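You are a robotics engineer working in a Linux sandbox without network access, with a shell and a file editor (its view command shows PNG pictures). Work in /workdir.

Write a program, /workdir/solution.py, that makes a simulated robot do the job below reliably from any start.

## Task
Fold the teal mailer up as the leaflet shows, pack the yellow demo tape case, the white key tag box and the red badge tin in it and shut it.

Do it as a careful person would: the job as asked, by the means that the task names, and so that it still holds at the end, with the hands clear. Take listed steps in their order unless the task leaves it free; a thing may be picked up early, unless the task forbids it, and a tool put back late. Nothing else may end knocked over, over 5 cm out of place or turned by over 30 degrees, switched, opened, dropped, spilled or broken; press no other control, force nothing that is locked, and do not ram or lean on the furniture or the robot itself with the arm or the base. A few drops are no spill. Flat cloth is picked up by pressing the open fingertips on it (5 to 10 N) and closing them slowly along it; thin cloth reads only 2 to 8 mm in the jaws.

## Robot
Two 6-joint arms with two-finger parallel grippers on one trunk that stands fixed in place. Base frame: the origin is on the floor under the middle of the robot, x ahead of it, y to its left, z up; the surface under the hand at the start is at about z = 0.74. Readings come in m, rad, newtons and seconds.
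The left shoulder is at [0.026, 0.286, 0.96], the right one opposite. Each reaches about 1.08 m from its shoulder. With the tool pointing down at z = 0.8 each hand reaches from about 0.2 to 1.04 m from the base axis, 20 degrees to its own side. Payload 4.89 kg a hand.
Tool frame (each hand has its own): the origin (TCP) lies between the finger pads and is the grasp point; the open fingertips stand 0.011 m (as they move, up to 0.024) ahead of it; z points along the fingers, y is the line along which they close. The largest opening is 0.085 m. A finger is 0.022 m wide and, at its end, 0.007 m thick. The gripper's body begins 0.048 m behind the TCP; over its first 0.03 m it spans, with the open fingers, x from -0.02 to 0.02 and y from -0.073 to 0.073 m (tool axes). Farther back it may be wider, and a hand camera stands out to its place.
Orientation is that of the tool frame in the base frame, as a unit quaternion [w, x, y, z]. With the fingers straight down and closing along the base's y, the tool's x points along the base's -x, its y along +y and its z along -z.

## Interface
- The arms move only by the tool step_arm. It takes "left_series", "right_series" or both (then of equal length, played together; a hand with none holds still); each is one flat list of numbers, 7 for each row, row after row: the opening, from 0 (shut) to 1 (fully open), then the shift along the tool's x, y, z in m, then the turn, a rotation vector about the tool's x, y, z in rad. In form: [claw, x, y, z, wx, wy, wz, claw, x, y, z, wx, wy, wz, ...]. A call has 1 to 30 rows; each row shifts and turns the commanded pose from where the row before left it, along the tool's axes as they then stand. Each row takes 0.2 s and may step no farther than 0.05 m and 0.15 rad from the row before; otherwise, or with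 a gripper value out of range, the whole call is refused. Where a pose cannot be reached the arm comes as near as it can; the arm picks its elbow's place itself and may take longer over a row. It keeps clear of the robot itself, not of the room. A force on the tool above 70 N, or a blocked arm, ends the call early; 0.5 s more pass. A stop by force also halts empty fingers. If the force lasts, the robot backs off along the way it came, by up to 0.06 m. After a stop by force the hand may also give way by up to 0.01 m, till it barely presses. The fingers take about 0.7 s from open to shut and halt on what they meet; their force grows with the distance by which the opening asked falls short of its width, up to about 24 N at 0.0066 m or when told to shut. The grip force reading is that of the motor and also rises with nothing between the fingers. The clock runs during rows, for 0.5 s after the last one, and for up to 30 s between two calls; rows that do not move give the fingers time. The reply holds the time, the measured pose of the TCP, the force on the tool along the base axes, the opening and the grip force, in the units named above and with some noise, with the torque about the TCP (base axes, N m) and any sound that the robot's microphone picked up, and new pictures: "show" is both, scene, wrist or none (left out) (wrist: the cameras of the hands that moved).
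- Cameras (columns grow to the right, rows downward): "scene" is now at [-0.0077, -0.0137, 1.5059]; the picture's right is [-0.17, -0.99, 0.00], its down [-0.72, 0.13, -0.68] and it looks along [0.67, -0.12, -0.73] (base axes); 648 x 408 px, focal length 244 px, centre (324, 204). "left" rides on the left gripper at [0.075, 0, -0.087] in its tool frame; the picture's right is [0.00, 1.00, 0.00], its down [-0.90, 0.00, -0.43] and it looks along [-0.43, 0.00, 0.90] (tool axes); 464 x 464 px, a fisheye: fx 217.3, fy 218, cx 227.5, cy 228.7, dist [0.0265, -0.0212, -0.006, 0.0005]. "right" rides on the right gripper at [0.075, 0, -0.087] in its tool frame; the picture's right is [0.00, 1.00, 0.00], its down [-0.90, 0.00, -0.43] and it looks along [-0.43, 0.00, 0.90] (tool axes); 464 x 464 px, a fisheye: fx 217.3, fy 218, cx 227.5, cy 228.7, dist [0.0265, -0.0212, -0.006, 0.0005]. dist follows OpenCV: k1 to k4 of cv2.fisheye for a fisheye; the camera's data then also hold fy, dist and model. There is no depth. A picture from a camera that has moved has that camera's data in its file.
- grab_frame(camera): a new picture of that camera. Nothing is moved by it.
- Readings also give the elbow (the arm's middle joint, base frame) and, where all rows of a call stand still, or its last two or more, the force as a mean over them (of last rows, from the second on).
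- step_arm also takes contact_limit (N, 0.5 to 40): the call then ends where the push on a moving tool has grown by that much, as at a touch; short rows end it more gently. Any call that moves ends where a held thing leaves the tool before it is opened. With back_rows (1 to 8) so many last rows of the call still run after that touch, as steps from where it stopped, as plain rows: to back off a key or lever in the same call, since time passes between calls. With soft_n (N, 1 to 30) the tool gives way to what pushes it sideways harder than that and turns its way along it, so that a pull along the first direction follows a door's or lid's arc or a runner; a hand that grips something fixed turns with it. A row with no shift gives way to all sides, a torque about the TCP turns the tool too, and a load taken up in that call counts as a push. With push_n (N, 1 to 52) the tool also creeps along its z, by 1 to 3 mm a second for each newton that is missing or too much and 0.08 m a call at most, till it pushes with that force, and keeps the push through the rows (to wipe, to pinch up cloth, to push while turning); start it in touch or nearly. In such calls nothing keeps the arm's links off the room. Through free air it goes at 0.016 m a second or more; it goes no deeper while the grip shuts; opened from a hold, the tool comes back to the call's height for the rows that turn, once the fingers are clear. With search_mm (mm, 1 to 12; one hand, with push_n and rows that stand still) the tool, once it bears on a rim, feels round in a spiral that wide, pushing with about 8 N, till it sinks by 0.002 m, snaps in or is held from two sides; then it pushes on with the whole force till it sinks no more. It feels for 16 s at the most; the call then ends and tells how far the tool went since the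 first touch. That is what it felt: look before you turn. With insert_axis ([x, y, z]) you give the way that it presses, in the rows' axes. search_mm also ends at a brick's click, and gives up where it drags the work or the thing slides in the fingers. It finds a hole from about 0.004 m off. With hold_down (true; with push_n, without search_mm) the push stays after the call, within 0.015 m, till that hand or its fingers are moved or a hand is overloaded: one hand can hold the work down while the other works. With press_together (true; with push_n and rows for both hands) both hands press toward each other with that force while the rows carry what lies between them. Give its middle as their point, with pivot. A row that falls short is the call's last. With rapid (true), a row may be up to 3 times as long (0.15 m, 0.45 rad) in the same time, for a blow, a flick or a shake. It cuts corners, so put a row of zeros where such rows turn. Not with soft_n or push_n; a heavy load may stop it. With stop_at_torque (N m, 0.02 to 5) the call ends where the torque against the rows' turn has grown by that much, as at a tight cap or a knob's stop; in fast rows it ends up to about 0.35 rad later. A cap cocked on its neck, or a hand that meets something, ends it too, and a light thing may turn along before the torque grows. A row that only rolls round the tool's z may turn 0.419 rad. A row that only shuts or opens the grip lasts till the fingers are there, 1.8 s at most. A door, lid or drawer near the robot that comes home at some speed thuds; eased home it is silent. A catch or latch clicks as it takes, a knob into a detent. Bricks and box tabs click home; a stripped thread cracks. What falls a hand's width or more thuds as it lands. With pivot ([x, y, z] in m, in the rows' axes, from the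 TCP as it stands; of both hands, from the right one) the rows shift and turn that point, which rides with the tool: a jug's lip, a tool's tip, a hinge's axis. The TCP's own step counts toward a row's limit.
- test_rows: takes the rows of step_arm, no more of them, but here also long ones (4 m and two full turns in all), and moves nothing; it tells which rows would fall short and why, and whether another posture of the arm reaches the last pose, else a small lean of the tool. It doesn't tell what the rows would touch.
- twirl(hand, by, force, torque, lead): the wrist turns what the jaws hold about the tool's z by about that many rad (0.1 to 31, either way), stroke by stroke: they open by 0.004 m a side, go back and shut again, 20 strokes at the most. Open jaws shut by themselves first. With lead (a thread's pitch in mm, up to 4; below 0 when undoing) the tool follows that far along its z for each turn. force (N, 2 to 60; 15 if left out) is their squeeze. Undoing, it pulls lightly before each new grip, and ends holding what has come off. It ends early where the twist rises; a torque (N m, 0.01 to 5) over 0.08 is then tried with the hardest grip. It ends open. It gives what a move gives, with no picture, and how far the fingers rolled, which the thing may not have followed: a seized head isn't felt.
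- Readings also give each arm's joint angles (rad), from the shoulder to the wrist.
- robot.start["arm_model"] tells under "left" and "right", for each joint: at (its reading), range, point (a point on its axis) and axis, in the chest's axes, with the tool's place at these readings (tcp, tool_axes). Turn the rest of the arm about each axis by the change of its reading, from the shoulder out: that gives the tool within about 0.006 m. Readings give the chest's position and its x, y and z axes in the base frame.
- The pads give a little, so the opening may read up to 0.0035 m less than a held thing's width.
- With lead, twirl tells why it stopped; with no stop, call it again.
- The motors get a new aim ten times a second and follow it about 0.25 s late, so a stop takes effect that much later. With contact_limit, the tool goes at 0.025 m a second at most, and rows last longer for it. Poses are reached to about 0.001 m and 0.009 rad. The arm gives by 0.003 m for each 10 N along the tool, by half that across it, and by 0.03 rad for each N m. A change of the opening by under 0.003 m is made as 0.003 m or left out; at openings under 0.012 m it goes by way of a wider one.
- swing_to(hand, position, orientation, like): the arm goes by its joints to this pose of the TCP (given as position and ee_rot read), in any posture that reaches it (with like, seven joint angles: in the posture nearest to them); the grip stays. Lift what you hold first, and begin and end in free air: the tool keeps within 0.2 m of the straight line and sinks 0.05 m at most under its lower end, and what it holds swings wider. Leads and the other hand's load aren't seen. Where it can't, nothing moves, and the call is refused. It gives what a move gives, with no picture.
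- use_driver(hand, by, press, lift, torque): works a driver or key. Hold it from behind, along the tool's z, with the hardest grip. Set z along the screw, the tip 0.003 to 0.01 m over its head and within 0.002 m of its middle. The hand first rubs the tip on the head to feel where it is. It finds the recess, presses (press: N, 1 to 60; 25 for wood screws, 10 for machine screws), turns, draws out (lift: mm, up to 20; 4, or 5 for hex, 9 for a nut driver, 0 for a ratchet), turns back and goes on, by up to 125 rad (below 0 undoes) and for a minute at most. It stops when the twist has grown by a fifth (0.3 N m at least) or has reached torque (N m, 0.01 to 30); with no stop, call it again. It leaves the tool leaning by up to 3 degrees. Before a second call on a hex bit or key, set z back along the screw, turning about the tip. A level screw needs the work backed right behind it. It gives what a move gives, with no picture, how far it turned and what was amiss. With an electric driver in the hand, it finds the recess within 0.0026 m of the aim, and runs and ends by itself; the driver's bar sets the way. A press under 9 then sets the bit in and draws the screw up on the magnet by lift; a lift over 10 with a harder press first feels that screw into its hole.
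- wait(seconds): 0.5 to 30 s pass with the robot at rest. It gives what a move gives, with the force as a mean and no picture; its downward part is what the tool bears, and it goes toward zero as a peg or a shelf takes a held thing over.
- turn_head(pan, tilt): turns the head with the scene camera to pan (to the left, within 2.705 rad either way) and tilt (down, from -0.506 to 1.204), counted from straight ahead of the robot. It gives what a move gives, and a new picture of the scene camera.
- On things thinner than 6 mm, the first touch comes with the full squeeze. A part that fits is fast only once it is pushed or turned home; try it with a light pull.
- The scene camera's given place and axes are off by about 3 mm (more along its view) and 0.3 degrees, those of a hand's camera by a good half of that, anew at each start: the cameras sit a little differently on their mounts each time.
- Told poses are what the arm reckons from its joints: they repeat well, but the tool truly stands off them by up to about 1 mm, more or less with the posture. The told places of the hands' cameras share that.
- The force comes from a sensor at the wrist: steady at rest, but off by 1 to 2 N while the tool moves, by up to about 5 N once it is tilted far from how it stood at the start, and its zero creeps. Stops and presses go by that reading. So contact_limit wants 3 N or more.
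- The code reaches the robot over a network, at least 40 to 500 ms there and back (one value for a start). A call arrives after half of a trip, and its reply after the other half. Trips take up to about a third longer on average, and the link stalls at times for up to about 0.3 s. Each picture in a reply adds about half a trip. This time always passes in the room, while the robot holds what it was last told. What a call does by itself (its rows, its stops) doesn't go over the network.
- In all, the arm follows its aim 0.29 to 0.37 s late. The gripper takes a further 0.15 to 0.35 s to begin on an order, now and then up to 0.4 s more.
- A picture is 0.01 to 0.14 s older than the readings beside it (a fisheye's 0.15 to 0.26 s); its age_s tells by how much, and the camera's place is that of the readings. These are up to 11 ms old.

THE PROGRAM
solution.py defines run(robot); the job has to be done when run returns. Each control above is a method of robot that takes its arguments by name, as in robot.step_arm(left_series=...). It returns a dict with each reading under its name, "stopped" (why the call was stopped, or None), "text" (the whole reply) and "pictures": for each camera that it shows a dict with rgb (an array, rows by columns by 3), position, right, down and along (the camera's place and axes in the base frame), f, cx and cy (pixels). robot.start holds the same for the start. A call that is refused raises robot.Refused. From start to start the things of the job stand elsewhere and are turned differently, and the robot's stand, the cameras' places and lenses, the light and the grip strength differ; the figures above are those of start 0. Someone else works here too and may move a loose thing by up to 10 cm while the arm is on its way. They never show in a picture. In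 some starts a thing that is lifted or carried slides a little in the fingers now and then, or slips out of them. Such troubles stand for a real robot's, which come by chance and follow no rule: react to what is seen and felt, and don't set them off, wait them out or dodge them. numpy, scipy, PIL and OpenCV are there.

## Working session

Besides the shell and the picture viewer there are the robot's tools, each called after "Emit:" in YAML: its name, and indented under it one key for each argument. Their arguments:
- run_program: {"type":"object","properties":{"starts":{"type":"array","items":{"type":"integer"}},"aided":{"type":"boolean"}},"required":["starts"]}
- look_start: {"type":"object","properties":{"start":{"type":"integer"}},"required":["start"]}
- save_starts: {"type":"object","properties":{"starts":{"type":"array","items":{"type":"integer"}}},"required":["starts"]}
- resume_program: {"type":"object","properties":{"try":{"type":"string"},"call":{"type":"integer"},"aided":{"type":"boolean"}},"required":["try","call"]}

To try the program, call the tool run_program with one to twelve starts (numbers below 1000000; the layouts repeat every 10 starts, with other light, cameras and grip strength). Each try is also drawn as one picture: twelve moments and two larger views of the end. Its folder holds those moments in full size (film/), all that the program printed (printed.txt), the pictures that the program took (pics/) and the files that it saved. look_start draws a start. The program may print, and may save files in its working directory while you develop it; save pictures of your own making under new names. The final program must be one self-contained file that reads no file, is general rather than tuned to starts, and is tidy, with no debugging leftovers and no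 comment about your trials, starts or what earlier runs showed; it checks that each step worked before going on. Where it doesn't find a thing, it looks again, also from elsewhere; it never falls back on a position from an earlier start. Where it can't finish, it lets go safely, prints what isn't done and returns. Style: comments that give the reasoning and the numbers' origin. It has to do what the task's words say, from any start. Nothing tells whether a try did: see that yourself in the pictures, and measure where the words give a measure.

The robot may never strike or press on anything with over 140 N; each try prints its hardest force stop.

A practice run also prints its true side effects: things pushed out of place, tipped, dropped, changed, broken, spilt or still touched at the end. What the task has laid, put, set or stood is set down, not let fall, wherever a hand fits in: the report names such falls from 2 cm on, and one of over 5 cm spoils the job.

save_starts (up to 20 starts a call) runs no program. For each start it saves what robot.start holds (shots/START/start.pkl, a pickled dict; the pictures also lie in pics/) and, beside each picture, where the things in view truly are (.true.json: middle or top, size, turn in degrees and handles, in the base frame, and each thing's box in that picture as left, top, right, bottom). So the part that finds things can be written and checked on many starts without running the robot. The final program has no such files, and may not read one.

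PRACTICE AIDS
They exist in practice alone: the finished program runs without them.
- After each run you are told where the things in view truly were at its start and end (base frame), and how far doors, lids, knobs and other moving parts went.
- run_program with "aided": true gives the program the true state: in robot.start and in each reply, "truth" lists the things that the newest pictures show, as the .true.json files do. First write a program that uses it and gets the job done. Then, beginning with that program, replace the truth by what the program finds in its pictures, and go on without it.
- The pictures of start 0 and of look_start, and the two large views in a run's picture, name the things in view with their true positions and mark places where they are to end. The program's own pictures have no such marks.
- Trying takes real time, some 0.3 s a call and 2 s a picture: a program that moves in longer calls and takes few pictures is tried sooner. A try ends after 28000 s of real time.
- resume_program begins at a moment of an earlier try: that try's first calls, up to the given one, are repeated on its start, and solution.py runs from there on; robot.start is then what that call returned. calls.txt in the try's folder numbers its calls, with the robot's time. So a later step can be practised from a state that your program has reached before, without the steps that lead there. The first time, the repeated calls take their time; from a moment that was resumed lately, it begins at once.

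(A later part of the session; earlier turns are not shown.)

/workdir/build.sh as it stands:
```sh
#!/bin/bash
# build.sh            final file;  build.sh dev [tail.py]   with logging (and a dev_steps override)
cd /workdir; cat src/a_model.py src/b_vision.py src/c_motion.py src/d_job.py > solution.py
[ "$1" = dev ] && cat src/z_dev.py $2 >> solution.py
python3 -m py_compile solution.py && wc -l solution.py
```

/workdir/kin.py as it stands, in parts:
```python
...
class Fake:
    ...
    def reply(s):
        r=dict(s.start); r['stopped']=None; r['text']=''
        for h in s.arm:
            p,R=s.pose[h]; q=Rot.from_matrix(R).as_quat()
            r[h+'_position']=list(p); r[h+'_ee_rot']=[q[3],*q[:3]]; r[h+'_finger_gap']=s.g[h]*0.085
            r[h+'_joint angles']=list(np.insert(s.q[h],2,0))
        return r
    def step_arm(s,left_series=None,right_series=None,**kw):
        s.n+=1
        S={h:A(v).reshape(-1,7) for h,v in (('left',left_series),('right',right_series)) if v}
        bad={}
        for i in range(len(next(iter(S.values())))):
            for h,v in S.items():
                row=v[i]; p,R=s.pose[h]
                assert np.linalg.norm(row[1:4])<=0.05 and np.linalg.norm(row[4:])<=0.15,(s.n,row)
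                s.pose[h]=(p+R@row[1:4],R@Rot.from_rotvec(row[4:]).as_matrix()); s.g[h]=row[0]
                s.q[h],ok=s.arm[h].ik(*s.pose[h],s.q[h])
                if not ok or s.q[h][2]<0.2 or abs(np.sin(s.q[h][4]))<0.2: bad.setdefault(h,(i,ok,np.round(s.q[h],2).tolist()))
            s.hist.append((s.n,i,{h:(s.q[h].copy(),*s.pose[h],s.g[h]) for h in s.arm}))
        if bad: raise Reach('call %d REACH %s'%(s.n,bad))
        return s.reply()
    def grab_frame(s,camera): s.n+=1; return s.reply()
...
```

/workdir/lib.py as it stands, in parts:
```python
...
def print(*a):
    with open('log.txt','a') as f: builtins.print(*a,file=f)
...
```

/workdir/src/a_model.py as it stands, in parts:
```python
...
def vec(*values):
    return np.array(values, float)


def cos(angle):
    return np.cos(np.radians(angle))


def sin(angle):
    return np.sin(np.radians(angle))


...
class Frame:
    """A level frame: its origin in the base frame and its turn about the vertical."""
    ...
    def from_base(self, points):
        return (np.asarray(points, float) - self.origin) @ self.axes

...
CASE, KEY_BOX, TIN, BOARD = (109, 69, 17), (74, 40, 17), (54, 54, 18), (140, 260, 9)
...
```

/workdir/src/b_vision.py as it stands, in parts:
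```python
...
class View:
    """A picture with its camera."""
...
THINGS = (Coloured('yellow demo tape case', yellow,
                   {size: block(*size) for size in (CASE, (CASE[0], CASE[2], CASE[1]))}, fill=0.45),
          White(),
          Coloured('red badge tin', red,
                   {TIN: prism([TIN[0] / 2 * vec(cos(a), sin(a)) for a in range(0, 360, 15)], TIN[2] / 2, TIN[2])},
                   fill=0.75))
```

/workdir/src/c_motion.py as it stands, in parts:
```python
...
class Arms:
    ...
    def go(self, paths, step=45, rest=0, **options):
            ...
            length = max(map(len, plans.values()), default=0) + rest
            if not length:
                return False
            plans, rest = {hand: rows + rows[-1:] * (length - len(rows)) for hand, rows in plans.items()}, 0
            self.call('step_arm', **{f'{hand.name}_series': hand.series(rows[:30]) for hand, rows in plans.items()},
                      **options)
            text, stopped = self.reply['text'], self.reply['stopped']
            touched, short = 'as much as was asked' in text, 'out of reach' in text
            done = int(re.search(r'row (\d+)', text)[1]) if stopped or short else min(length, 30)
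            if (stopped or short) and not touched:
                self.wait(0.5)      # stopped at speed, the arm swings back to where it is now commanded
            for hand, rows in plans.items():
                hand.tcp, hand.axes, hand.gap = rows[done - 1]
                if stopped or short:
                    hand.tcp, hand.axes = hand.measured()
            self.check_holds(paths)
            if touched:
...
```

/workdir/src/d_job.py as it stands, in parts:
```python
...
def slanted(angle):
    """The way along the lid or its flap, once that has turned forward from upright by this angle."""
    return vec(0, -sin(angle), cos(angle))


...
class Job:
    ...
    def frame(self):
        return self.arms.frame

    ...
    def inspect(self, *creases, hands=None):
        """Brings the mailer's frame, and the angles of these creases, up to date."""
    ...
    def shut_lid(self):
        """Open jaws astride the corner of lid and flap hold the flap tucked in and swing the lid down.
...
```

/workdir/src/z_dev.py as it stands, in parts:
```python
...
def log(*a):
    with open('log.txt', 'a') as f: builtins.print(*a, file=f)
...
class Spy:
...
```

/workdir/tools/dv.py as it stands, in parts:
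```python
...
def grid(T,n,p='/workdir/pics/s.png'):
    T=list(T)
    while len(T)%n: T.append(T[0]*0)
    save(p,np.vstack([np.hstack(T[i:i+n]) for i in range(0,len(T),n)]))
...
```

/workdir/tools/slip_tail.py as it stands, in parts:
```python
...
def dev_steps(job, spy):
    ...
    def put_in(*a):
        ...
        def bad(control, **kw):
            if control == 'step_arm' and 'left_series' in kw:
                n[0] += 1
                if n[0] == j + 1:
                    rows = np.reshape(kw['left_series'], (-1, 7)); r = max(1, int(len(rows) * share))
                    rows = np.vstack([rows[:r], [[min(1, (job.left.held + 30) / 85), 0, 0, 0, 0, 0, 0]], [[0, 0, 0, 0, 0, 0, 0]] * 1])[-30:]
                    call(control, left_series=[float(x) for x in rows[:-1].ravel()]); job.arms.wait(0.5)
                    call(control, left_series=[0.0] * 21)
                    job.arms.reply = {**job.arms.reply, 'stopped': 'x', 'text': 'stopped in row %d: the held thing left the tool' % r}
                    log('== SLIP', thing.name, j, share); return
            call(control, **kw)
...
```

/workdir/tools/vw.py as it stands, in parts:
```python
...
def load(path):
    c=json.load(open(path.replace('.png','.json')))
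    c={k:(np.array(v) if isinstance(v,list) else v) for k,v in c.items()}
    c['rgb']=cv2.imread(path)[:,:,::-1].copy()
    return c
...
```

```bash
cd /workdir && tail -62 runs/064_start55/calls.txt | cut -c1-60 | paste - - - -; cat > /tmp/a.py <<'E'
exec(open('/workdir/tools/dv.py').read())
T=[]
for n in (403,410,411,418,435,436,446,447,457):
    f=glob.glob(f'/workdir/runs/064_start55/pics/{n}_*.png')[0]; v=View(load(f)); im=np.uint8(v.rgb).copy(); cv2.putText(im,str(n),(5,15),0,0.5,(255,0,0)); T.append(im); print(n,v.place)
grid(T,3)
E
python3 /tmp/a.py; ls runs/064_start55/film
```

```text
350 775.5 s step_arm	351 778.0 s step_arm	352 779.8 s step_arm	353 781.6 s step_arm
354 785.3 s step_arm	355 786.7 s wait	356 787.2 s grab_frame	357 789.8 s step_arm
358 791.4 s step_arm	359 793.8 s step_arm	360 796.5 s step_arm	361 797.9 s wait
362 798.2 s grab_frame	363 798.8 s grab_frame	364 802.0 s step_arm	365 804.9 s step_arm
366 807.1 s step_arm	367 811.4 s step_arm	368 813.2 s step_arm	369 814.6 s wait
370 814.9 s grab_frame	371 816.6 s step_arm	372 822.6 s step_arm	373 830.7 s step_arm
374 834.1 s step_arm	375 836.8 s step_arm	376 838.8 s step_arm	377 841.6 s step_arm
378 844.9 s step_arm	379 849.8 s step_arm	380 853.2 s step_arm	381 860.1 s wait
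382 861.9 s step_arm	383 863.5 s step_arm	384 865.6 s step_arm	385 867.1 s wait
386 867.4 s grab_frame	387 868.0 s grab_frame	388 870.5 s step_arm	389 875.6 s step_arm
390 879.0 s step_arm	391 885.9 s wait	392 887.6 s step_arm	393 889.2 s step_arm
394 892.1 s step_arm	395 893.5 s wait	396 893.9 s grab_frame	397 894.5 s grab_frame
398 897.2 s step_arm	399 902.1 s step_arm	400 905.6 s step_arm	401 912.5 s wait
402 914.2 s step_arm	403 915.8 s step_arm	404 918.1 s step_arm	405 919.5 s wait
406 919.8 s grab_frame	407 920.4 s grab_frame	408 923.6 s step_arm	409 924.9 s step_arm
410 926.8 s step_arm	411 928.1 s step_arm		
403 [ 687.8 -506.9 1123.3]
410 [ 691.    55.8 1003.3]
411 [ 686.7 -458.3 1003.1]
418 [ 697.8   53.9 1002.8]
435 [ 697.6   54.1 1002.8]
436 [ 689.6 -460.5 1002.2]
446 [ 728.2   56.4 1002.8]
447 [ 726.3 -459.7 1001.2]
457 [ 765.4 -460.  1001.5]
00_0s.png
01_45s.png
02_77s.png
03_122s.png
04_159s.png
05_232s.png
06_294s.png
07_418s.png
08_517s.png
09_707s.png
10_834s.png
11_928s.png
```

View /workdir/pics/s.png

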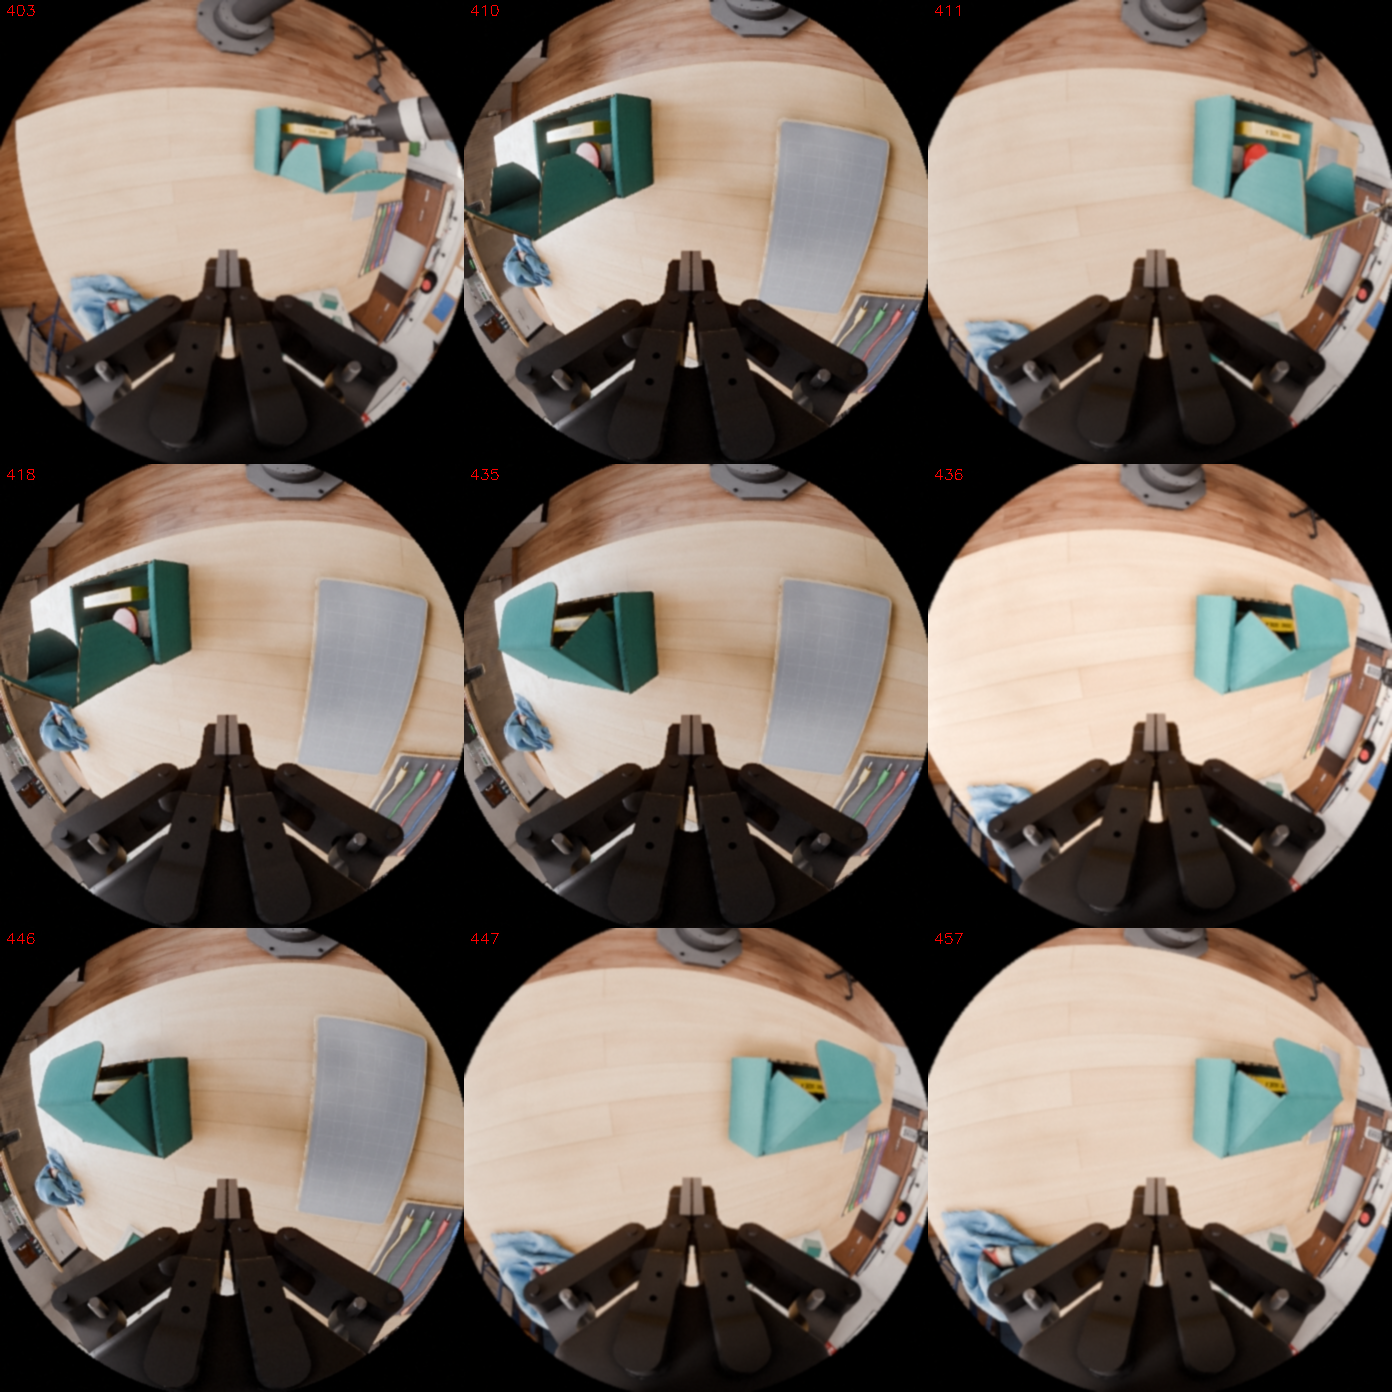

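```bash
cd /workdir && grep "shut the lid" runs/062_start51/state.txt | cut -c1-1800; cat tools/tr.py
```

```text
377|shut the lid|{'job':{'edge':Frame(602.05,-0.7499999999999716,740.0,-90.0),'board':Lying(Frame(806.6466123555228,73.98545346696909,740.0,-88.0),(140,260,9,)),'work_spot':Frame(640.0500000000001,-274.5088389956928,740.0,-90.0),'folds':{'left back ear':87.0,'right back ear':90.0,'back wall':89,'left front ear':98.0,'right front ear':98.0,'front wall':90,'left outer wall':90,'left wall top':90,'left inner wall':90,'lid':2.0,'right outer wall':90,'right wall top':90,'right inner wall':90,'left wing':88.0,'right wing':88.0,'flap':38.5},'last_seen':{THINGS[0]:Lying(Frame(670.9445381731033,-208.86315013313092,743.0463855504188,-88.5),(109,17,69,)),THINGS[1]:Lying(Frame(714.9676988976851,-205.04148628471424,743.0463855504188,-107.75),(74,40,17,)),THINGS[2]:Lying(Frame(717.6048124829554,-206.4737095439228,760.0463855504188,-85.875),(54,54,18,))},'packed':{THINGS[0]:(np.array([8.250000000000021, -29.49999999999997, 2.7999999999999545, 2.25]),(109,17,69,),),THINGS[1]:(np.array([3.8524181931394934, 14.469365119417244, 2.7999999999999545, -17.0]),(74,40,17,),),THINGS[2]:(np.array([5.2499999999999964, 17.12499999999999, 19.799999999999955, 4.875]),(54,54,18,),)}},'frame':Frame(702.5660940074457,-200.03285732534343,740.2463855504188,-91.6875),'hands':({'name':'left','side':-1,'first_axis':np.array([59.89999999999999, 420.09999999999997]),'gap':0,'gripping':False,'pressing':False,'held':0,'tcp':np.array([766.7556466724855, 24.940892480999416, 922.731102009993]),'axes':np.array([[-0.9998661379095616, 0.015191486437713207, -0.006076594575085166], [0.016361731626486832, 0.9283524030544943, -0.37134096122179755], [-4.136665183836102e-17, -0.3713906763541036, -0.9284766908852594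]])},{'name':'right','side':1,'first_axis':np.array([59.89999999999999, -419.9]),'gap':0,'gripping':False,'pres
import re,sys,glob
L=open(glob.glob('/workdir/runs/%s*/log.txt'%sys.argv[1])[0]).read().split('\n')
o=''; last={}
for l in L:
    if l.startswith('#'): o+='\n'+re.sub(r' +',' ',l).replace('stopped in row','@').replace('the held thing left the tool','LEFT').replace(' hand)',')')[:110]
    elif l.startswith('        '):
        a,_,b=l.strip().partition('box'); ch=[]
        for it in a.split(','):
            if it.strip() and '?' not in it:
                n,v=it.split(); v=int(v)
                if abs(last.get(n,0)-v)>1: ch.append('%s %d'%(n,v)); last[n]=v
        b=re.sub(r' +',' ',b).replace('tilt','t').replace('yaw','y')
        o+=' || '+', '.join(ch)+(b if b!=last.get('b') and len(sys.argv)>2 else ''); last['b']=b
    elif l.startswith(('  V','EXC','  S','==','     ~')): o+='\n'+l[:220]
print(o)
```

```bash
cd /workdir && cat > tools/lid_tail.py <<'E'
def chunked(job, spy, k=5):
    call = job.arms.call
    def small(control, **kw):
        if control != 'step_arm' or set(kw) - {'right_series', 'left_series'}: return call(control, **kw)
        n = len(next(iter(kw.values()))) // 7
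        for i in range(0, n, k):
            call(control, **{a: b[7 * i:7 * (i + k)] for a, b in kw.items()})
            if job.arms.reply['stopped']:
                job.arms.reply = {**job.arms.reply, 'text': re.sub(r'row (\d+)', lambda m: 'row %d' % (int(m[1]) + i), job.arms.reply['text'])}; return
    job.arms.call = small
def dev_steps(job, spy):
    spy.job = job
    job.arms.frame = Frame(*AT, 740, -90)
    job.edge = Frame(AT[0] - 100, 0, 740, -90)
    job.folds = {'left back ear':87.0,'right back ear':90.0,'back wall':89,'left front ear':98.0,'right front ear':98.0,'front wall':90,'left outer wall':90,'left wall top':90,'left inner wall':90,'lid':2.0,'right outer wall':90,'right wall top':90,'right inner wall':90,'left wing':88.0,'right wing':88.0,'flap':40}
    job.packed = {THINGS[0]: (vec(0, -28, 2.8, 0), (109, 17, 69)), THINGS[1]: (vec(0, 19, 2.8, 0), KEY_BOX), THINGS[2]: (vec(0, 19, 19.8, 0), TIN)}
    for h in job.hands: h.gap = 0
    def go():
        job.inspect()
        spy.verbose = ('mailer lid', 'flap', 'wing', 'front wall', 'back wall')
        if CHUNK: chunked(job, spy, CHUNK)
        job.shut_lid()
    return [('shut', go)]
E
(echo "AT = (700, -200); CHUNK = 0"; cat tools/lid_tail.py) > /tmp/t.py; ./build.sh dev /tmp/t.py
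```

```text
1716 solution.py
```

Emit:
resume_program:
  try: "064_start55"
  call: 360
  aided: true

```text
start 55: the program ran to its end; ended at 869 s after 28 calls; force stops 0; side effects: none; picture: runs/065_start55/film.png
truly, at the start (base frame, m): teal mailer middle [0.738, -0.207, 0.741], turned -96.0 degrees; yellow demo tape case middle [0.89, 0.125, 0.783], turned -90.0 degrees; teal mailer inside top [0.742, -0.208, 0.743], turned -96.0 degrees; white key tag box middle [0.689, 0.133, 0.757], turned 85.0 degrees; red badge tin middle [0.81, 0.125, 0.758], turned -90.0 degrees; teal mailer right wall top middle [0.72, -0.374, 0.741], turned to 0.0 degrees (shut 90.0, open 0.0); teal mailer right inner wall middle [0.716, -0.412, 0.741], turned to 0.0 degrees (shut 90.0, open 0.0); teal mailer right outer wall middle [0.724, -0.336, 0.741], turned to -0.0 degrees (shut 90.0, open 0.0); teal mailer right front ear middle [0.633, -0.313, 0.741], turned to -0.0 degrees (shut 90.0, open 0.0); order board middle [0.8, 0.125, 0.744], turned -90.0 degrees; teal mailer right back ear middle [0.818, -0.333, 0.741], turned to 0.0 degrees (shut 90.0, open 0.0); teal mailer front wall middle [0.644, -0.198, 0.741], turned to 0.0 degrees (shut 90.0, open 0.0); teal mailer back wall middle [0.832, -0.217, 0.741], turned to -0.0 degrees (shut 90.0, open 0.0); green patch plug middle [0.912, 0.268, 0.754], turned -90.0 degrees; red patch plug middle [0.912, 0.308, 0.754], turned -90.0 degrees; yellow patch plug middle [0.912, 0.228, 0.754], turned -90.0 degrees
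truly, at the end (base frame, m): teal mailer left wall top middle [0.711, -0.111, 0.812], turned to 92.0 degrees (shut 90.0, open 0.0); teal mailer right wall top middle [0.708, -0.291, 0.812], turned to 92.7 degrees (shut 90.0, open 0.0); teal mailer left outer wall middle [0.711, -0.107, 0.777], turned to 89.6 degrees (shut 90.0, open 0.0); teal mailer left lid wing middle [0.711, -0.119, 0.787], turned to 90.7 degrees (shut 90.0, open 0.0); teal mailer right outer wall middle [0.708, -0.294, 0.777], turned to 89.6 degrees (shut 90.0, open 0.0); teal mailer right lid wing middle [0.708, -0.283, 0.787], turned to 90.1 degrees (shut 90.0, open 0.0); order board middle [0.8, 0.125, 0.744], turned -90.0 degrees; teal mailer lid middle [0.71, -0.201, 0.813], turned to 88.5 degrees (shut 90.0, open 0.0); teal mailer back wall middle [0.768, -0.202, 0.777], turned to 90.7 degrees (shut 90.0, open 0.0); teal mailer tuck flap middle [0.653, -0.2, 0.782], turned to 91.1 degrees (shut 90.0, open 0.0); teal mailer front wall middle [0.65, -0.2, 0.777], turned to 89.4 degrees (shut 90.0, open 0.0); yellow patch plug middle [0.912, 0.228, 0.754], turned -90.0 degrees; green patch plug middle [0.912, 0.268, 0.754], turned -90.0 degrees; blue t-shirt middle [1.027, -0.623, 0.774], its own corners (two of the hem, then the upper outer ends) [[1.027, -0.692, 0.742], [1.027, -0.636, 0.741], [1.121, -0.596, 0.741], [0.945, -0.683, 0.745]], the middle of its top edge [1.032, -0.532, 0.741], 21% lying open; red patch plug middle [0.912, 0.308, 0.754], turned -90.0 degrees; yellow patch lead middle [1.045, 0.228, 0.752]
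truly, parts that move: teal mailer right wall top turns from 90 (shut) to 0 (open) degrees: 0 at the start, -1.2 to 99.4 on the way, 92.7 at the end; teal mailer right inner wall turns from 90 (shut) to 0 (open) degrees: 0 at the start, 0 to 109.9 on the way, 86.7 at the end; teal mailer right outer wall turns from 90 (shut) to 0 (open) degrees: -0 at the start, -0 to 90.3 on the way, 89.6 at the end; teal mailer right front ear turns from 90 (shut) to 0 (open) degrees: -0 at the start, -25.7 to 165.9 on the way, 89.5 at the end; teal mailer right back ear turns from 90 (shut) to 0 (open) degrees: 0 at the start, -76.6 to 147 on the way, 89.5 at the end; teal mailer front wall turns from 90 (shut) to 0 (open) degrees: 0 at the start, -2.6 to 147.4 on the way, 89.4 at the end; teal mailer back wall turns from 90 (shut) to 0 (open) degrees: -0 at the start, -1.2 to 162 on the way, 90.7 at the end; teal mailer left outer wall turns from 90 (shut) to 0 (open) degrees: -0 at the start, -0 to 90.3 on the way, 89.6 at the end
The mailer is folded, packed and shut.
```

```bash
cd /workdir; ls runs/064_start55; python3 tools/tr.py 065 b | cut -c1-200
```

```text
calls.txt
film
film.png
pics
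printed.txt
solution.py

== shut
#1 t798 l [-215. 60.1 159.4] F [-1. 0.9 0.7] | r [215. 60.5 159.5] F [-0.1 -0.7 -0.9] 
  V #4 mailer True match 0.93 seen err [ 2.   2.   0.  -0.1] used [ 2.   2.   0.  -0.1] lid 2/None, Bwall 89/None 0.2s
#5 t803 l [-68.8 -86. 17.6] F [-1.3 0.4 1.4] | r [ 68.7 -84.2 17. ] F [ 0.4 -0.9 -0.4]  || Fwall 90 [-2. -2. 1.] y -91.0 t 0
#6 t806 l [-69.1 -65.5 17.6] F [-0.6 -0.1 0.3] | r [ 68.9 -64.5 17.3] F [ 0.2 -0.4 -1. ]  ||  [-2.1 6. 1. ] y -91.0 t 0
#7 t808 l [-188.8 -85.1 147.1] F [-0. 0.1 0.4] | r [189.1 -85.2 147.1] F [-0.4 -0.5 -1.1]  || Lwing 91, Rwing 90 [-2.1 -0. 1. ] y -91.0 t 0
#8 t813 r [ -1.3 34.8 300.9] F [-0. 0.5 -0.5] gap 38.8  || flap 41
#9 t815 l [-214.9 59.6 159.9] F [-0.4 0.2 0.4]  || Bwall 89
  V #11 mailer True match 0.94 seen err [3.6 2.  0.  1.2] used [ 2.1  0.   0.  -0.1] lid 1/-0.1, Bwall 89/89.4 0.1s
#12 t818 r [ -0.4 55.1 250.9] F [-0.2 0.2 -0.3] gap 38.8  || 
#13 t824 r [ -0.1 23.4 162.3] F [-0.4 0.9 1.5] gap 44.9  || Bwall 91, lid 8, flap 112
#14 t832 r [ -0.3 -21.6 102.5] F [-0.5 -0.4 1.9] gap 52.7  || lid 55, flap 109 [-2.2 3. 1. ] y -91.0 t 0
#15 t835 r [ 0.2 -27.9 88. ] F [0.1 1.9 1.2] gap 50.3  || lid 71, flap 104
#16 t838 r [ -0.5 -41.9 84. ] F [ 0. -0.1 -0.1] gap 78.9  ||  [-2.2 2. 1. ] y -91.0 t 0
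#17 t840 r [ -0.4 -42. 69.6] F [-0.2 -0.9 2.1] gap 79.2  || lid 84, flap 95
#18 t842 r [ -0.3 -42.5 198.1] F [-0. 0.6 -1. ] gap 78.9  || 
#19 t846 r [ -0.7 -40.1 191.2] F [ 0.1 0.5 -0.9]  || 
#20 t851 r [ -0.4 -39.8 91.1] F [ 0.3 0.3 -0.4]  || 
#21 t854 r [ -0. -39.6 74.8] F [0.1 0.6 2.1] @ 12 (right): TOUCH || lid 89, flap 91
#23 t863 r [ -0. -39.7 90. ] F [-0.1 0.5 -1. ]  || 
#24 t864 r [ 0.1 -40.6 191. ] F [ 0.7 0.7 -0.8]  || 
#25 t867 l [-214.8 59.7 159.5] F [-0.3 -0. 0.3] | r [215.6 59.4 158.6] F [ 0.2 -0.8 -1.3]  || 
  V #28 mailer True match 0.95 seen err [1.7 0.  0.  0.6] used [1.7 0.  0.  0.6] lid 90/88.5, Bwall 89/91.1 0.2s
  S Bwall 91?, Fwall 89?, LBear 90, LFear 90?, Lin 87, Lwing 91, Lout 90, Ltop 92, lid 88?, RBear 90, RFear 90?, Rin 87, Rwing 90, Rout 90, Rtop 93, flap 91? [('case', [-1.0, -26.0, 38.0], 0, 0), ('bo
```

```bash
cd /workdir && for r in 062_start50 062_start51 062_start52 062_start53 063_start37; do echo $r; sed -n '/== shut the lid/,$p' runs/$r/log.txt | sed 's/  */ /g' | cut -c1-130 | sed -n '7,16p'; done
```

```text
062_start50
 V #363 mailer True match 0.91 seen err [ 3.2 4. -0.2 3.4] used [ 0.6 -0. -0.2 -0.3] Bwall 89/89.5, lid 4/0.2 0.1s
#364 t786 r [ 0.7 54.8 250.6] F [-0.9 0.1 0.1] gap 38.6 
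#365 t792 r [ 0.8 22.6 163. ] F [-0.1 0.5 3.1] gap 43.7 
#366 t798 r [ 1.1 -22.3 104.5] F [-0.1 -2.1 5.2] gap 51.5 
#367 t802 r [ 1.6 -28.9 88.1] F [-0.9 1.6 3.1] gap 48.8 
#368 t804 r [ 1.1 -43. 83.9] F [-0.7 0.1 0.8] gap 78.8 
#369 t806 r [ 1.4 -43.3 69.6] F [-0.8 -1. 3.2] gap 79.2 
#370 t809 r [ 1.4 -43.1 198.6] F [-0.6 -0.2 0.5] gap 78.8 
#371 t812 r [ 1. -40.8 191.3] F [-1.1 0.4 -0.3] 
#372 t817 r [ 1.5 -40.7 91.5] F [-0.6 1.1 0.7] 
062_start51
 V #384 mailer True match 0.95 seen err [5.8 5.5 0.2 1. ] used [ 1.2 -0.4 0.2 -0.7] lid 2/-0.3, Bwall 89/89.5 0.1s
#385 t813 r [ 0.3 55.2 249.7] F [ 0.1 -0.1 -0.5] gap 38.8 
#386 t819 r [ 0.6 23. 162.1] F [1.1 0.1 2.4] gap 43.6 stopped in row 25 (right hand): the held thing left the tool
#388 t821 r [ -0.1 23.1 162.8] F [ 1.9 -0.2 2.6] gap 43.6 
#389 t829 r [ -0.7 -21.9 104.3] F [ 0.3 -1.5 3.8] gap 52.4 
#390 t832 r [ -0.4 -28.5 87.8] F [0.5 0.7 2.2] gap 49.6 stopped in row 9 (right hand): the held thing left the tool
#392 t834 r [ -0.3 -28.7 87.7] F [ 0.5 -1.1 1.8] gap 49.2 
#393 t836 r [ 0. -42.4 84.3] F [0.2 0.4 1. ] gap 78.8 
#394 t838 r [ -0.2 -43.1 70.2] F [ 0.3 -1.4 3. ] gap 79.2 
#395 t841 r [ 0.1 -43.2 198.3] F [ 0.7 -0.9 -0.8] gap 78.8 
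062_start52
 V #362 mailer True match 0.92 seen err [ 6.1 1.5 -0.2 2.7] used [ 2.6 -0.5 -0.2 0.1] lid 2/0.3, Bwall 89/89.5 0.1s
#363 t797 r [ 0.3 54.5 250.7] F [-0.4 -0.3 1.6] gap 38.9 
#364 t803 r [ 0.2 22.4 162.4] F [-0.3 -0.2 2.6] gap 43.5 
#365 t811 r [ -0.1 -22.1 103.4] F [0.4 0.2 3. ] gap 53.6 
#366 t814 r [ 0.8 -28.6 87.9] F [-0. 0.9 2.3] gap 49.9 stopped in row 9 (right hand): the held thing left the tool
#368 t816 r [ 0.1 -28.4 88. ] F [ 0.4 -0.3 4. ] gap 49.6 
#369 t819 r [ -0.4 -42.6 84.7] F [ 0.3 -0.4 0.6] gap 78.9 
#370 t821 r [ -0.4 -42.9 70.5] F [ 1. -1.5 4.3] gap 79.2 
#371 t824 r [ -0.3 -43.3 198.9] F [ 0.1 -0.6 0. ] gap 78.9 
#372 t827 r [ -0.3 -40.6 191.6] F [ 0.3 -0.6 0.1] 
062_start53
 V #365 mailer True match 0.92 seen err [ 7.4 -0.6 -0.1 2.1] used [ 3.4 -0.6 -0.1 -0.3] Bwall 89/89.8, lid 3/1.1 0.1s
#366 t817 r [ -0.4 56.2 250. ] F [-0. -0.3 -1.5] gap 38.9 
#367 t823 r [ -0.7 23.4 161.6] F [-1. -0.7 0.9] gap 44.3 
#368 t830 r [ 0.1 -21.1 103. ] F [-2.1 -1.6 1.9] gap 54.4 
#369 t833 r [ 0.3 -28. 87. ] F [0.1 0.1 1.7] gap 50.8 
#370 t836 r [ 0.8 -41.6 83.2] F [ 0.2 -0.8 -1.1] gap 78.1 
#371 t838 r [ 0.5 -41.7 69.4] F [-0. -2. 1.8] gap 78.8 
#372 t840 r [ -0.5 -41.9 197.8] F [-0.1 -1.1 -2.6] gap 78.1 
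#373 t844 r [ -0.1 -40. 190.5] F [ 0.4 -0.8 -1.5] 
#374 t849 r [ 0.9 -39.6 90.4] F [ 0.1 -0.6 -0.9] 
063_start37
 V #477 mailer True match 0.94 seen err [ 3.2 3.9 -0.3 2.1] used [ 1.2 -0.1 -0.3 0.2] Bwall 89/89.5, lid 4/0.1 0.1s
#478 t1020 r [ 0.1 53.9 250.3] F [-0.5 -0.5 0.2] gap 38.7 
#479 t1026 r [ 0.4 21.9 161.9] F [-0.5 -0.3 1.9] gap 44.4 
#480 t1032 r [ 0.5 -23.3 104.2] F [-0.4 -2.4 4.8] gap 51.7 
#481 t1037 r [ 0.8 -29.5 87. ] F [-0.5 -1.3 2.4] gap 48.8 
#482 t1039 r [ 1.2 -43.6 83.3] F [-0. 0.7 1.6] gap 78.8 
#483 t1041 r [ 0.9 -43.8 67.5] F [-0.7 -1.5 1.8] gap 78.3 
#484 t1044 r [ 0.7 -43.4 197.1] F [-0.7 -0. -0.8] gap 78.3 
#485 t1047 r [ -0.1 -41.3 190.4] F [-0.8 -0.7 -0.4] 
#486 t1052 r [ 0.6 -41.9 90.1] F [-0.6 -0.3 0.2] 
```

```bash
cd /workdir && cat >> tools/lid_tail.py <<'E'
_take = Spy.take
def take(s, r):
    _take(s, r)
    if s.verbose and all('teal mailer ' + k in s.T for k in ('back wall', 'lid', 'tuck flap')):
        b, l, f = (s.T['teal mailer ' + k]['now'] for k in ('back wall', 'lid', 'tuck flap'))
        tip = vec(0, 59 + 71.3 * cos(b), 1.4 + 71.3 * sin(b)) + 114.7 * slanted(b - 90 + l) + 65 * slanted(b - 90 + l + f)
        m = s.T['teal mailer']
        log('  T b %.1f lid %.1f flap %.1f tip v %.1f w %.1f box' % (b, l, f, tip[1], tip[2]), s.job.frame.from_base(1000 * vec(*m['centre']))[:2], 'gap %.1f' % (1000 * r['right_finger_gap']) if 'right_finger_gap' in r else '', [k for k in ('back wall', 'lid', 'tuck flap') if 'teal mailer ' + k not in s.fresh] or '')
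Spy.take = take
E
(echo "AT = (700, -200); CHUNK = 3"; cat tools/lid_tail.py) > /tmp/t.py; ./build.sh dev /tmp/t.py
```

```text
1725 solution.py
```

Emit:
resume_program:
  try: "064_start55"
  call: 360
  aided: true

```text
start 55: the program ran to its end; ended at 916 s after 68 calls; force stops 0; side effects: none; picture: runs/066_start55/film.png
truly, at the start (base frame, m): teal mailer middle [0.738, -0.207, 0.741], turned -96.0 degrees; yellow demo tape case middle [0.89, 0.125, 0.783], turned -90.0 degrees; teal mailer inside top [0.742, -0.208, 0.743], turned -96.0 degrees; white key tag box middle [0.689, 0.133, 0.757], turned 85.0 degrees; red badge tin middle [0.81, 0.125, 0.758], turned -90.0 degrees; teal mailer right wall top middle [0.72, -0.374, 0.741], turned to 0.0 degrees (shut 90.0, open 0.0); teal mailer right inner wall middle [0.716, -0.412, 0.741], turned to 0.0 degrees (shut 90.0, open 0.0); teal mailer right outer wall middle [0.724, -0.336, 0.741], turned to -0.0 degrees (shut 90.0, open 0.0); teal mailer right front ear middle [0.633, -0.313, 0.741], turned to -0.0 degrees (shut 90.0, open 0.0); order board middle [0.8, 0.125, 0.744], turned -90.0 degrees; teal mailer right back ear middle [0.818, -0.333, 0.741], turned to 0.0 degrees (shut 90.0, open 0.0); teal mailer front wall middle [0.644, -0.198, 0.741], turned to 0.0 degrees (shut 90.0, open 0.0); teal mailer back wall middle [0.832, -0.217, 0.741], turned to -0.0 degrees (shut 90.0, open 0.0); green patch plug middle [0.912, 0.268, 0.754], turned -90.0 degrees; red patch plug middle [0.912, 0.308, 0.754], turned -90.0 degrees; yellow patch plug middle [0.912, 0.228, 0.754], turned -90.0 degrees
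truly, at the end (base frame, m): teal mailer left wall top middle [0.709, -0.111, 0.812], turned to 92.0 degrees (shut 90.0, open 0.0); teal mailer right wall top middle [0.706, -0.291, 0.812], turned to 92.7 degrees (shut 90.0, open 0.0); teal mailer left outer wall middle [0.709, -0.108, 0.777], turned to 89.6 degrees (shut 90.0, open 0.0); teal mailer right outer wall middle [0.706, -0.295, 0.777], turned to 89.6 degrees (shut 90.0, open 0.0); teal mailer left lid wing middle [0.709, -0.119, 0.787], turned to 90.7 degrees (shut 90.0, open 0.0); teal mailer right lid wing middle [0.707, -0.283, 0.787], turned to 90.0 degrees (shut 90.0, open 0.0); order board middle [0.8, 0.125, 0.744], turned -90.0 degrees; teal mailer lid middle [0.708, -0.201, 0.813], turned to 88.6 degrees (shut 90.0, open 0.0); teal mailer back wall middle [0.766, -0.202, 0.777], turned to 90.6 degrees (shut 90.0, open 0.0); teal mailer tuck flap middle [0.651, -0.2, 0.782], turned to 91.0 degrees (shut 90.0, open 0.0); teal mailer front wall middle [0.648, -0.2, 0.777], turned to 89.4 degrees (shut 90.0, open 0.0); yellow patch plug middle [0.912, 0.228, 0.754], turned -90.0 degrees; green patch plug middle [0.912, 0.268, 0.754], turned -90.0 degrees; blue t-shirt middle [1.027, -0.623, 0.774], its own corners (two of the hem, then the upper outer ends) [[1.027, -0.692, 0.742], [1.027, -0.636, 0.741], [1.121, -0.596, 0.741], [0.945, -0.683, 0.745]], the middle of its top edge [1.032, -0.532, 0.741], 21% lying open; red patch plug middle [0.912, 0.308, 0.754], turned -90.0 degrees; yellow patch lead middle [1.045, 0.228, 0.752]
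truly, parts that move: teal mailer right wall top turns from 90 (shut) to 0 (open) degrees: 0 at the start, 0 to 92.8 on the way, 92.7 at the end; teal mailer right inner wall turns from 90 (shut) to 0 (open) degrees: 0 at the start, 0 to 86.7 on the way, 86.7 at the end; teal mailer right outer wall turns from 90 (shut) to 0 (open) degrees: -0 at the start, -0 to 89.6 on the way, 89.6 at the end; teal mailer right front ear turns from 90 (shut) to 0 (open) degrees: -0 at the start, -0 to 89.5 on the way, 89.5 at the end; teal mailer right back ear turns from 90 (shut) to 0 (open) degrees: 0 at the start, 0 to 0 on the way, 0 at the end; teal mailer front wall turns from 90 (shut) to 0 (open) degrees: 0 at the start, 0 to 90.1 on the way, 89.4 at the end; teal mailer back wall turns from 90 (shut) to 0 (open) degrees: -0 at the start, -0 to 91.1 on the way, 90.6 at the end; teal mailer right lid wing turns from 90 (shut) to 0 (open) degrees: 90.2 at the start, 90 to 90.2 on the way, 90 at the end
The mailer is folded, packed and shut.
```

```bash
cd /workdir; grep "^  T" runs/066*/log.txt | uniq | head -50
```

```text
  T b 89.4 lid -0.1 flap 41.2 tip v 18.9 w 236.8 box [-2.1  1. ] gap 38.8 
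  T b 89.4 lid -0.1 flap 41.2 tip v 18.9 w 236.8 box [-2.1  1. ]  
  T b 89.4 lid -0.1 flap 41.2 tip v 18.9 w 236.8 box [-2.1  1. ] gap 38.8 
  T b 89.7 lid 2.3 flap 45.8 tip v 7.2 w 231.0 box [-2.1  1. ] gap 46.9 
  T b 90.3 lid 5.5 flap 53.8 tip v -9.0 w 219.7 box [-2.1  1. ] gap 53.0 
  T b 90.6 lid 7.2 flap 68.1 tip v -20.4 w 202.2 box [-2.1  1. ] gap 57.1 
  T b 90.6 lid 7.4 flap 82.3 tip v -22.7 w 185.9 box [-2.1  1. ] gap 61.9 
  T b 90.6 lid 7.2 flap 96.1 tip v -20.4 w 170.7 box [-2.1  1. ] gap 61.9 
  T b 90.6 lid 7.7 flap 110.7 tip v -15.2 w 154.7 box [-2.1  1. ] gap 50.0 
  T b 90.7 lid 8.5 flap 110.9 tip v -16.4 w 153.3 box [-2.1  1. ] gap 44.9 
  T b 91.1 lid 12.9 flap 111.3 tip v -23.2 w 146.4 box [-2.1  1. ] gap 45.2 
  T b 91.1 lid 17.0 flap 111.0 tip v -28.4 w 140.7 box [-2.1  1. ] gap 45.9 
  T b 91.1 lid 20.2 flap 113.5 tip v -30.2 w 133.8 box [-2.1 -2. ] gap 48.3 
  T b 91.1 lid 24.2 flap 114.1 tip v -33.7 w 127.0 box [-2.1 -2. ] gap 49.0 
  T b 91.1 lid 29.2 flap 114.3 tip v -37.9 w 118.7 box [-2.1 -2. ] gap 49.3 
  T b 91.1 lid 33.3 flap 114.6 tip v -40.6 w 111.6 box [-2.1 -2. ] gap 49.6 
  T b 91.1 lid 38.1 flap 115.3 tip v -42.8 w 102.9 box [-2.1 -2. ] gap 49.6 
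  T b 91.1 lid 42.3 flap 114.9 tip v -45.2 w 95.6 box [-2.1 -2. ] gap 52.0 
  T b 91.1 lid 45.6 flap 114.2 tip v -47.1 w 89.9 box [-2.1 -1. ] gap 54.1 
  T b 91.1 lid 50.3 flap 114.3 tip v -48.1 w 81.3 box [-3.1 -1. ] gap 54.1 
  T b 91.1 lid 55.7 flap 114.7 tip v -48.0 w 71.2 box [-3.1 -1. ] gap 54.1 
  T b 91.1 lid 63.8 flap 108.3 tip v -53.9 w 56.8 box [-3.1  0.9] gap 54.1 
  T b 91.1 lid 69.3 flap 104.6 tip v -56.1 w 46.4 box [-2.1 -0. ] gap 51.7 
  T b 91.1 lid 70.6 flap 103.9 tip v -56.3 w 43.9 box [-2.1 -0. ] gap 61.9 ['back wall']
  T b 91.1 lid 70.7 flap 103.9 tip v -56.2 w 43.7 box [-2.1 -0. ] gap 78.5 ['back wall']
  T b 91.1 lid 84.3 flap 95.0 tip v -56.2 w 16.9 box [-2.1 -0. ] gap 78.9 ['back wall']
  T b 91.1 lid 84.3 flap 95.0 tip v -56.2 w 16.9 box [-2.1 -0. ] gap 77.9 ['back wall']
  T b 91.1 lid 84.3 flap 95.0 tip v -56.2 w 16.9 box [-2.1 -0. ] gap 0.0 ['back wall']
  T b 91.1 lid 88.7 flap 91.0 tip v -56.2 w 8.1 box [-2.1 -0. ] gap 0.0 ['back wall']
  T b 91.1 lid 88.6 flap 91.0 tip v -56.3 w 8.3 box [-2.1 -0. ] gap 0.0 ['back wall']
  T b 90.6 lid 88.6 flap 91.0 tip v -56.2 w 9.3 box [-2.1 -0. ] gap 0.0 
  T b 90.6 lid 88.6 flap 91.0 tip v -56.2 w 9.3 box [-2.1 -0. ] gap 0.0 ['back wall', 'lid', 'tuck flap']
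  T b 90.6 lid 88.6 flap 91.0 tip v -56.2 w 9.3 box [-2.1 -0. ]  ['back wall', 'tuck flap']
  T b 90.6 lid 88.6 flap 91.0 tip v -56.2 w 9.3 box [-2.1 -0. ]  
```

```bash
cd /workdir && cat > solution.py <<'E'
def run(robot):
    r = robot.grab_frame(camera='left')
    with open('log.txt', 'w') as f:
        print(robot.start['text'], file=f)
        for t in r['truth']: print(t, file=f)
E
```

```text
(no output)
```

Emit:
resume_program:
  try: "064_start55"
  call: 373
  aided: true

```text
start 55: the program ran to its end; ended at 831 s after 1 calls; force stops 0; side effects: tape mailer lid is still touched; tape mailer flap is still touched; picture: runs/067_start55/film.png
truly, at the start (base frame, m): teal mailer middle [0.738, -0.207, 0.741], turned -96.0 degrees; yellow demo tape case middle [0.89, 0.125, 0.783], turned -90.0 degrees; teal mailer inside top [0.742, -0.208, 0.743], turned -96.0 degrees; white key tag box middle [0.689, 0.133, 0.757], turned 85.0 degrees; red badge tin middle [0.81, 0.125, 0.758], turned -90.0 degrees; teal mailer right wall top middle [0.72, -0.374, 0.741], turned to 0.0 degrees (shut 90.0, open 0.0); teal mailer right inner wall middle [0.716, -0.412, 0.741], turned to 0.0 degrees (shut 90.0, open 0.0); teal mailer right outer wall middle [0.724, -0.336, 0.741], turned to -0.0 degrees (shut 90.0, open 0.0); teal mailer right front ear middle [0.633, -0.313, 0.741], turned to -0.0 degrees (shut 90.0, open 0.0); order board middle [0.8, 0.125, 0.744], turned -90.0 degrees; teal mailer right back ear middle [0.818, -0.333, 0.741], turned to 0.0 degrees (shut 90.0, open 0.0); teal mailer front wall middle [0.644, -0.198, 0.741], turned to 0.0 degrees (shut 90.0, open 0.0); teal mailer back wall middle [0.832, -0.217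, 0.741], turned to -0.0 degrees (shut 90.0, open 0.0); green patch plug middle [0.912, 0.268, 0.754], turned -90.0 degrees; red patch plug middle [0.912, 0.308, 0.754], turned -90.0 degrees; yellow patch plug middle [0.912, 0.228, 0.754], turned -90.0 degrees
truly, at the end (base frame, m): teal mailer middle [0.711, -0.201, 0.741], turned -91.0 degrees; teal mailer tuck flap middle [0.665, -0.201, 0.845], turned to 107.5 degrees (shut 90.0, open 0.0); teal mailer lid middle [0.721, -0.201, 0.844], turned to 55.4 degrees (shut 90.0, open 0.0); teal mailer front wall middle [0.652, -0.2, 0.777], turned to 90.1 degrees (shut 90.0, open 0.0); teal mailer right lid wing middle [0.705, -0.283, 0.822], turned to 90.1 degrees (shut 90.0, open 0.0); teal mailer left lid wing middle [0.707, -0.119, 0.822], turned to 90.7 degrees (shut 90.0, open 0.0); teal mailer right wall top middle [0.71, -0.291, 0.812], turned to 92.7 degrees (shut 90.0, open 0.0); teal mailer left wall top middle [0.712, -0.111, 0.812], turned to 92.0 degrees (shut 90.0, open 0.0); teal mailer right inner wall middle [0.71, -0.287, 0.777], turned to 86.7 degrees (shut 90.0, open 0.0); teal mailer back wall middle [0.77, -0.202, 0.777], turned to 91.1 degrees (shut 90.0, open 0.0); teal mailer right outer wall middle [0.71, -0.295, 0.777], turned to 89.6 degrees (shut 90.0, open 0.0); teal mailer left outer wall middle [0.712, -0.108, 0.777], turned to 89.6 degrees (shut 90.0, open 0.0); order board middle [0.8, 0.125, 0.744], turned -90.0 degrees; yellow patch plug middle [0.912, 0.228, 0.754], turned -90.0 degrees; green patch plug middle [0.912, 0.268, 0.754], turned -90.0 degrees; red patch plug middle [0.912, 0.308, 0.754], turned -90.0 degrees
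truly, parts that move: teal mailer right wall top turns from 90 (shut) to 0 (open) degrees: 0 at the start, 0 to 92.8 on the way, 92.7 at the end; teal mailer right inner wall turns from 90 (shut) to 0 (open) degrees: 0 at the start, 0 to 86.7 on the way, 86.7 at the end; teal mailer right outer wall turns from 90 (shut) to 0 (open) degrees: -0 at the start, -0 to 89.6 on the way, 89.6 at the end; teal mailer right front ear turns from 90 (shut) to 0 (open) degrees: -0 at the start, -0 to -0 on the way, -0 at the end; teal mailer right back ear turns from 90 (shut) to 0 (open) degrees: 0 at the start, 0 to 0 on the way, 0 at the end; teal mailer front wall turns from 90 (shut) to 0 (open) degrees: 0 at the start, 0 to 90.1 on the way, 90.1 at the end; teal mailer back wall turns from 90 (shut) to 0 (open) degrees: -0 at the start, -0 to 91.1 on the way, 91.1 at the end; teal mailer right lid wing turns from 90 (shut) to 0 (open) degrees: 90.2 at the start, 90.1 to 90.2 on the way, 90.1 at the end
```

```bash
cd /workdir; grep -i "right_\|'teal mailer'\|lid\|flap\|back wall\|stopp" runs/067*/log.txt | cut -c1-220
```

```text
right_position: [0.6773, -0.2028, 0.8618]
right_ee_rot: [0.132, -0.691, 0.698, -0.133]
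right_contact_force: [-1.2, 0.6, 1.7]
right_torque: [-0.06, 0.12, -0.01]
right_finger_gap: 0.0527
right_grip_force: 1.1
right_joint angles: [0.155, 0.478, 0.0, 1.915, 2.763, 1.632, -1.417]
right_elbow: [0.2519, -0.383, 1.3371]
{'name': 'teal mailer', 'centre': [0.711, -0.201, 0.741], 'size': [0.186, 0.118, 0.003], 'yaw': -91.0, 'tilt': 0, 'foot_top_z': [0.74, 0.743]}
{'name': 'teal mailer tuck flap', 'centre': [0.664, -0.201, 0.845], 'handles': [[0.658, -0.201, 0.822]], 'moves': 'turns', 'axis': [-0.01, -1.0, 0.0], 'pivot': [0.673, -0.201, 0.876], 'now': 107.5, 'shut_open': [90.0, 0.
{'name': 'teal mailer lid', 'centre': [0.721, -0.201, 0.844], 'moves': 'turns', 'axis': [-0.01, -1.0, 0.0], 'pivot': [0.769, -0.202, 0.812], 'now': 55.4, 'shut_open': [90.0, 0.0]}
{'name': 'teal mailer right lid wing', 'centre': [0.705, -0.283, 0.822], 'handles': [[0.681, -0.283, 0.806]], 'moves': 'turns', 'axis': [0.83, -0.01, -0.55], 'pivot': [0.721, -0.283, 0.843], 'now': 90.1, 'shut_open': [90
{'name': 'teal mailer left lid wing', 'centre': [0.707, -0.119, 0.822], 'handles': [[0.683, -0.119, 0.806]], 'moves': 'turns', 'axis': [-0.83, 0.01, 0.55], 'pivot': [0.723, -0.119, 0.843], 'now': 90.7, 'shut_open': [90.0
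{'name': 'teal mailer back wall', 'centre': [0.77, -0.202, 0.777], 'moves': 'turns', 'axis': [-0.01, -1.0, 0.0], 'pivot': [0.77, -0.202, 0.741], 'now': 91.1, 'shut_open': [90.0, 0.0]}
```

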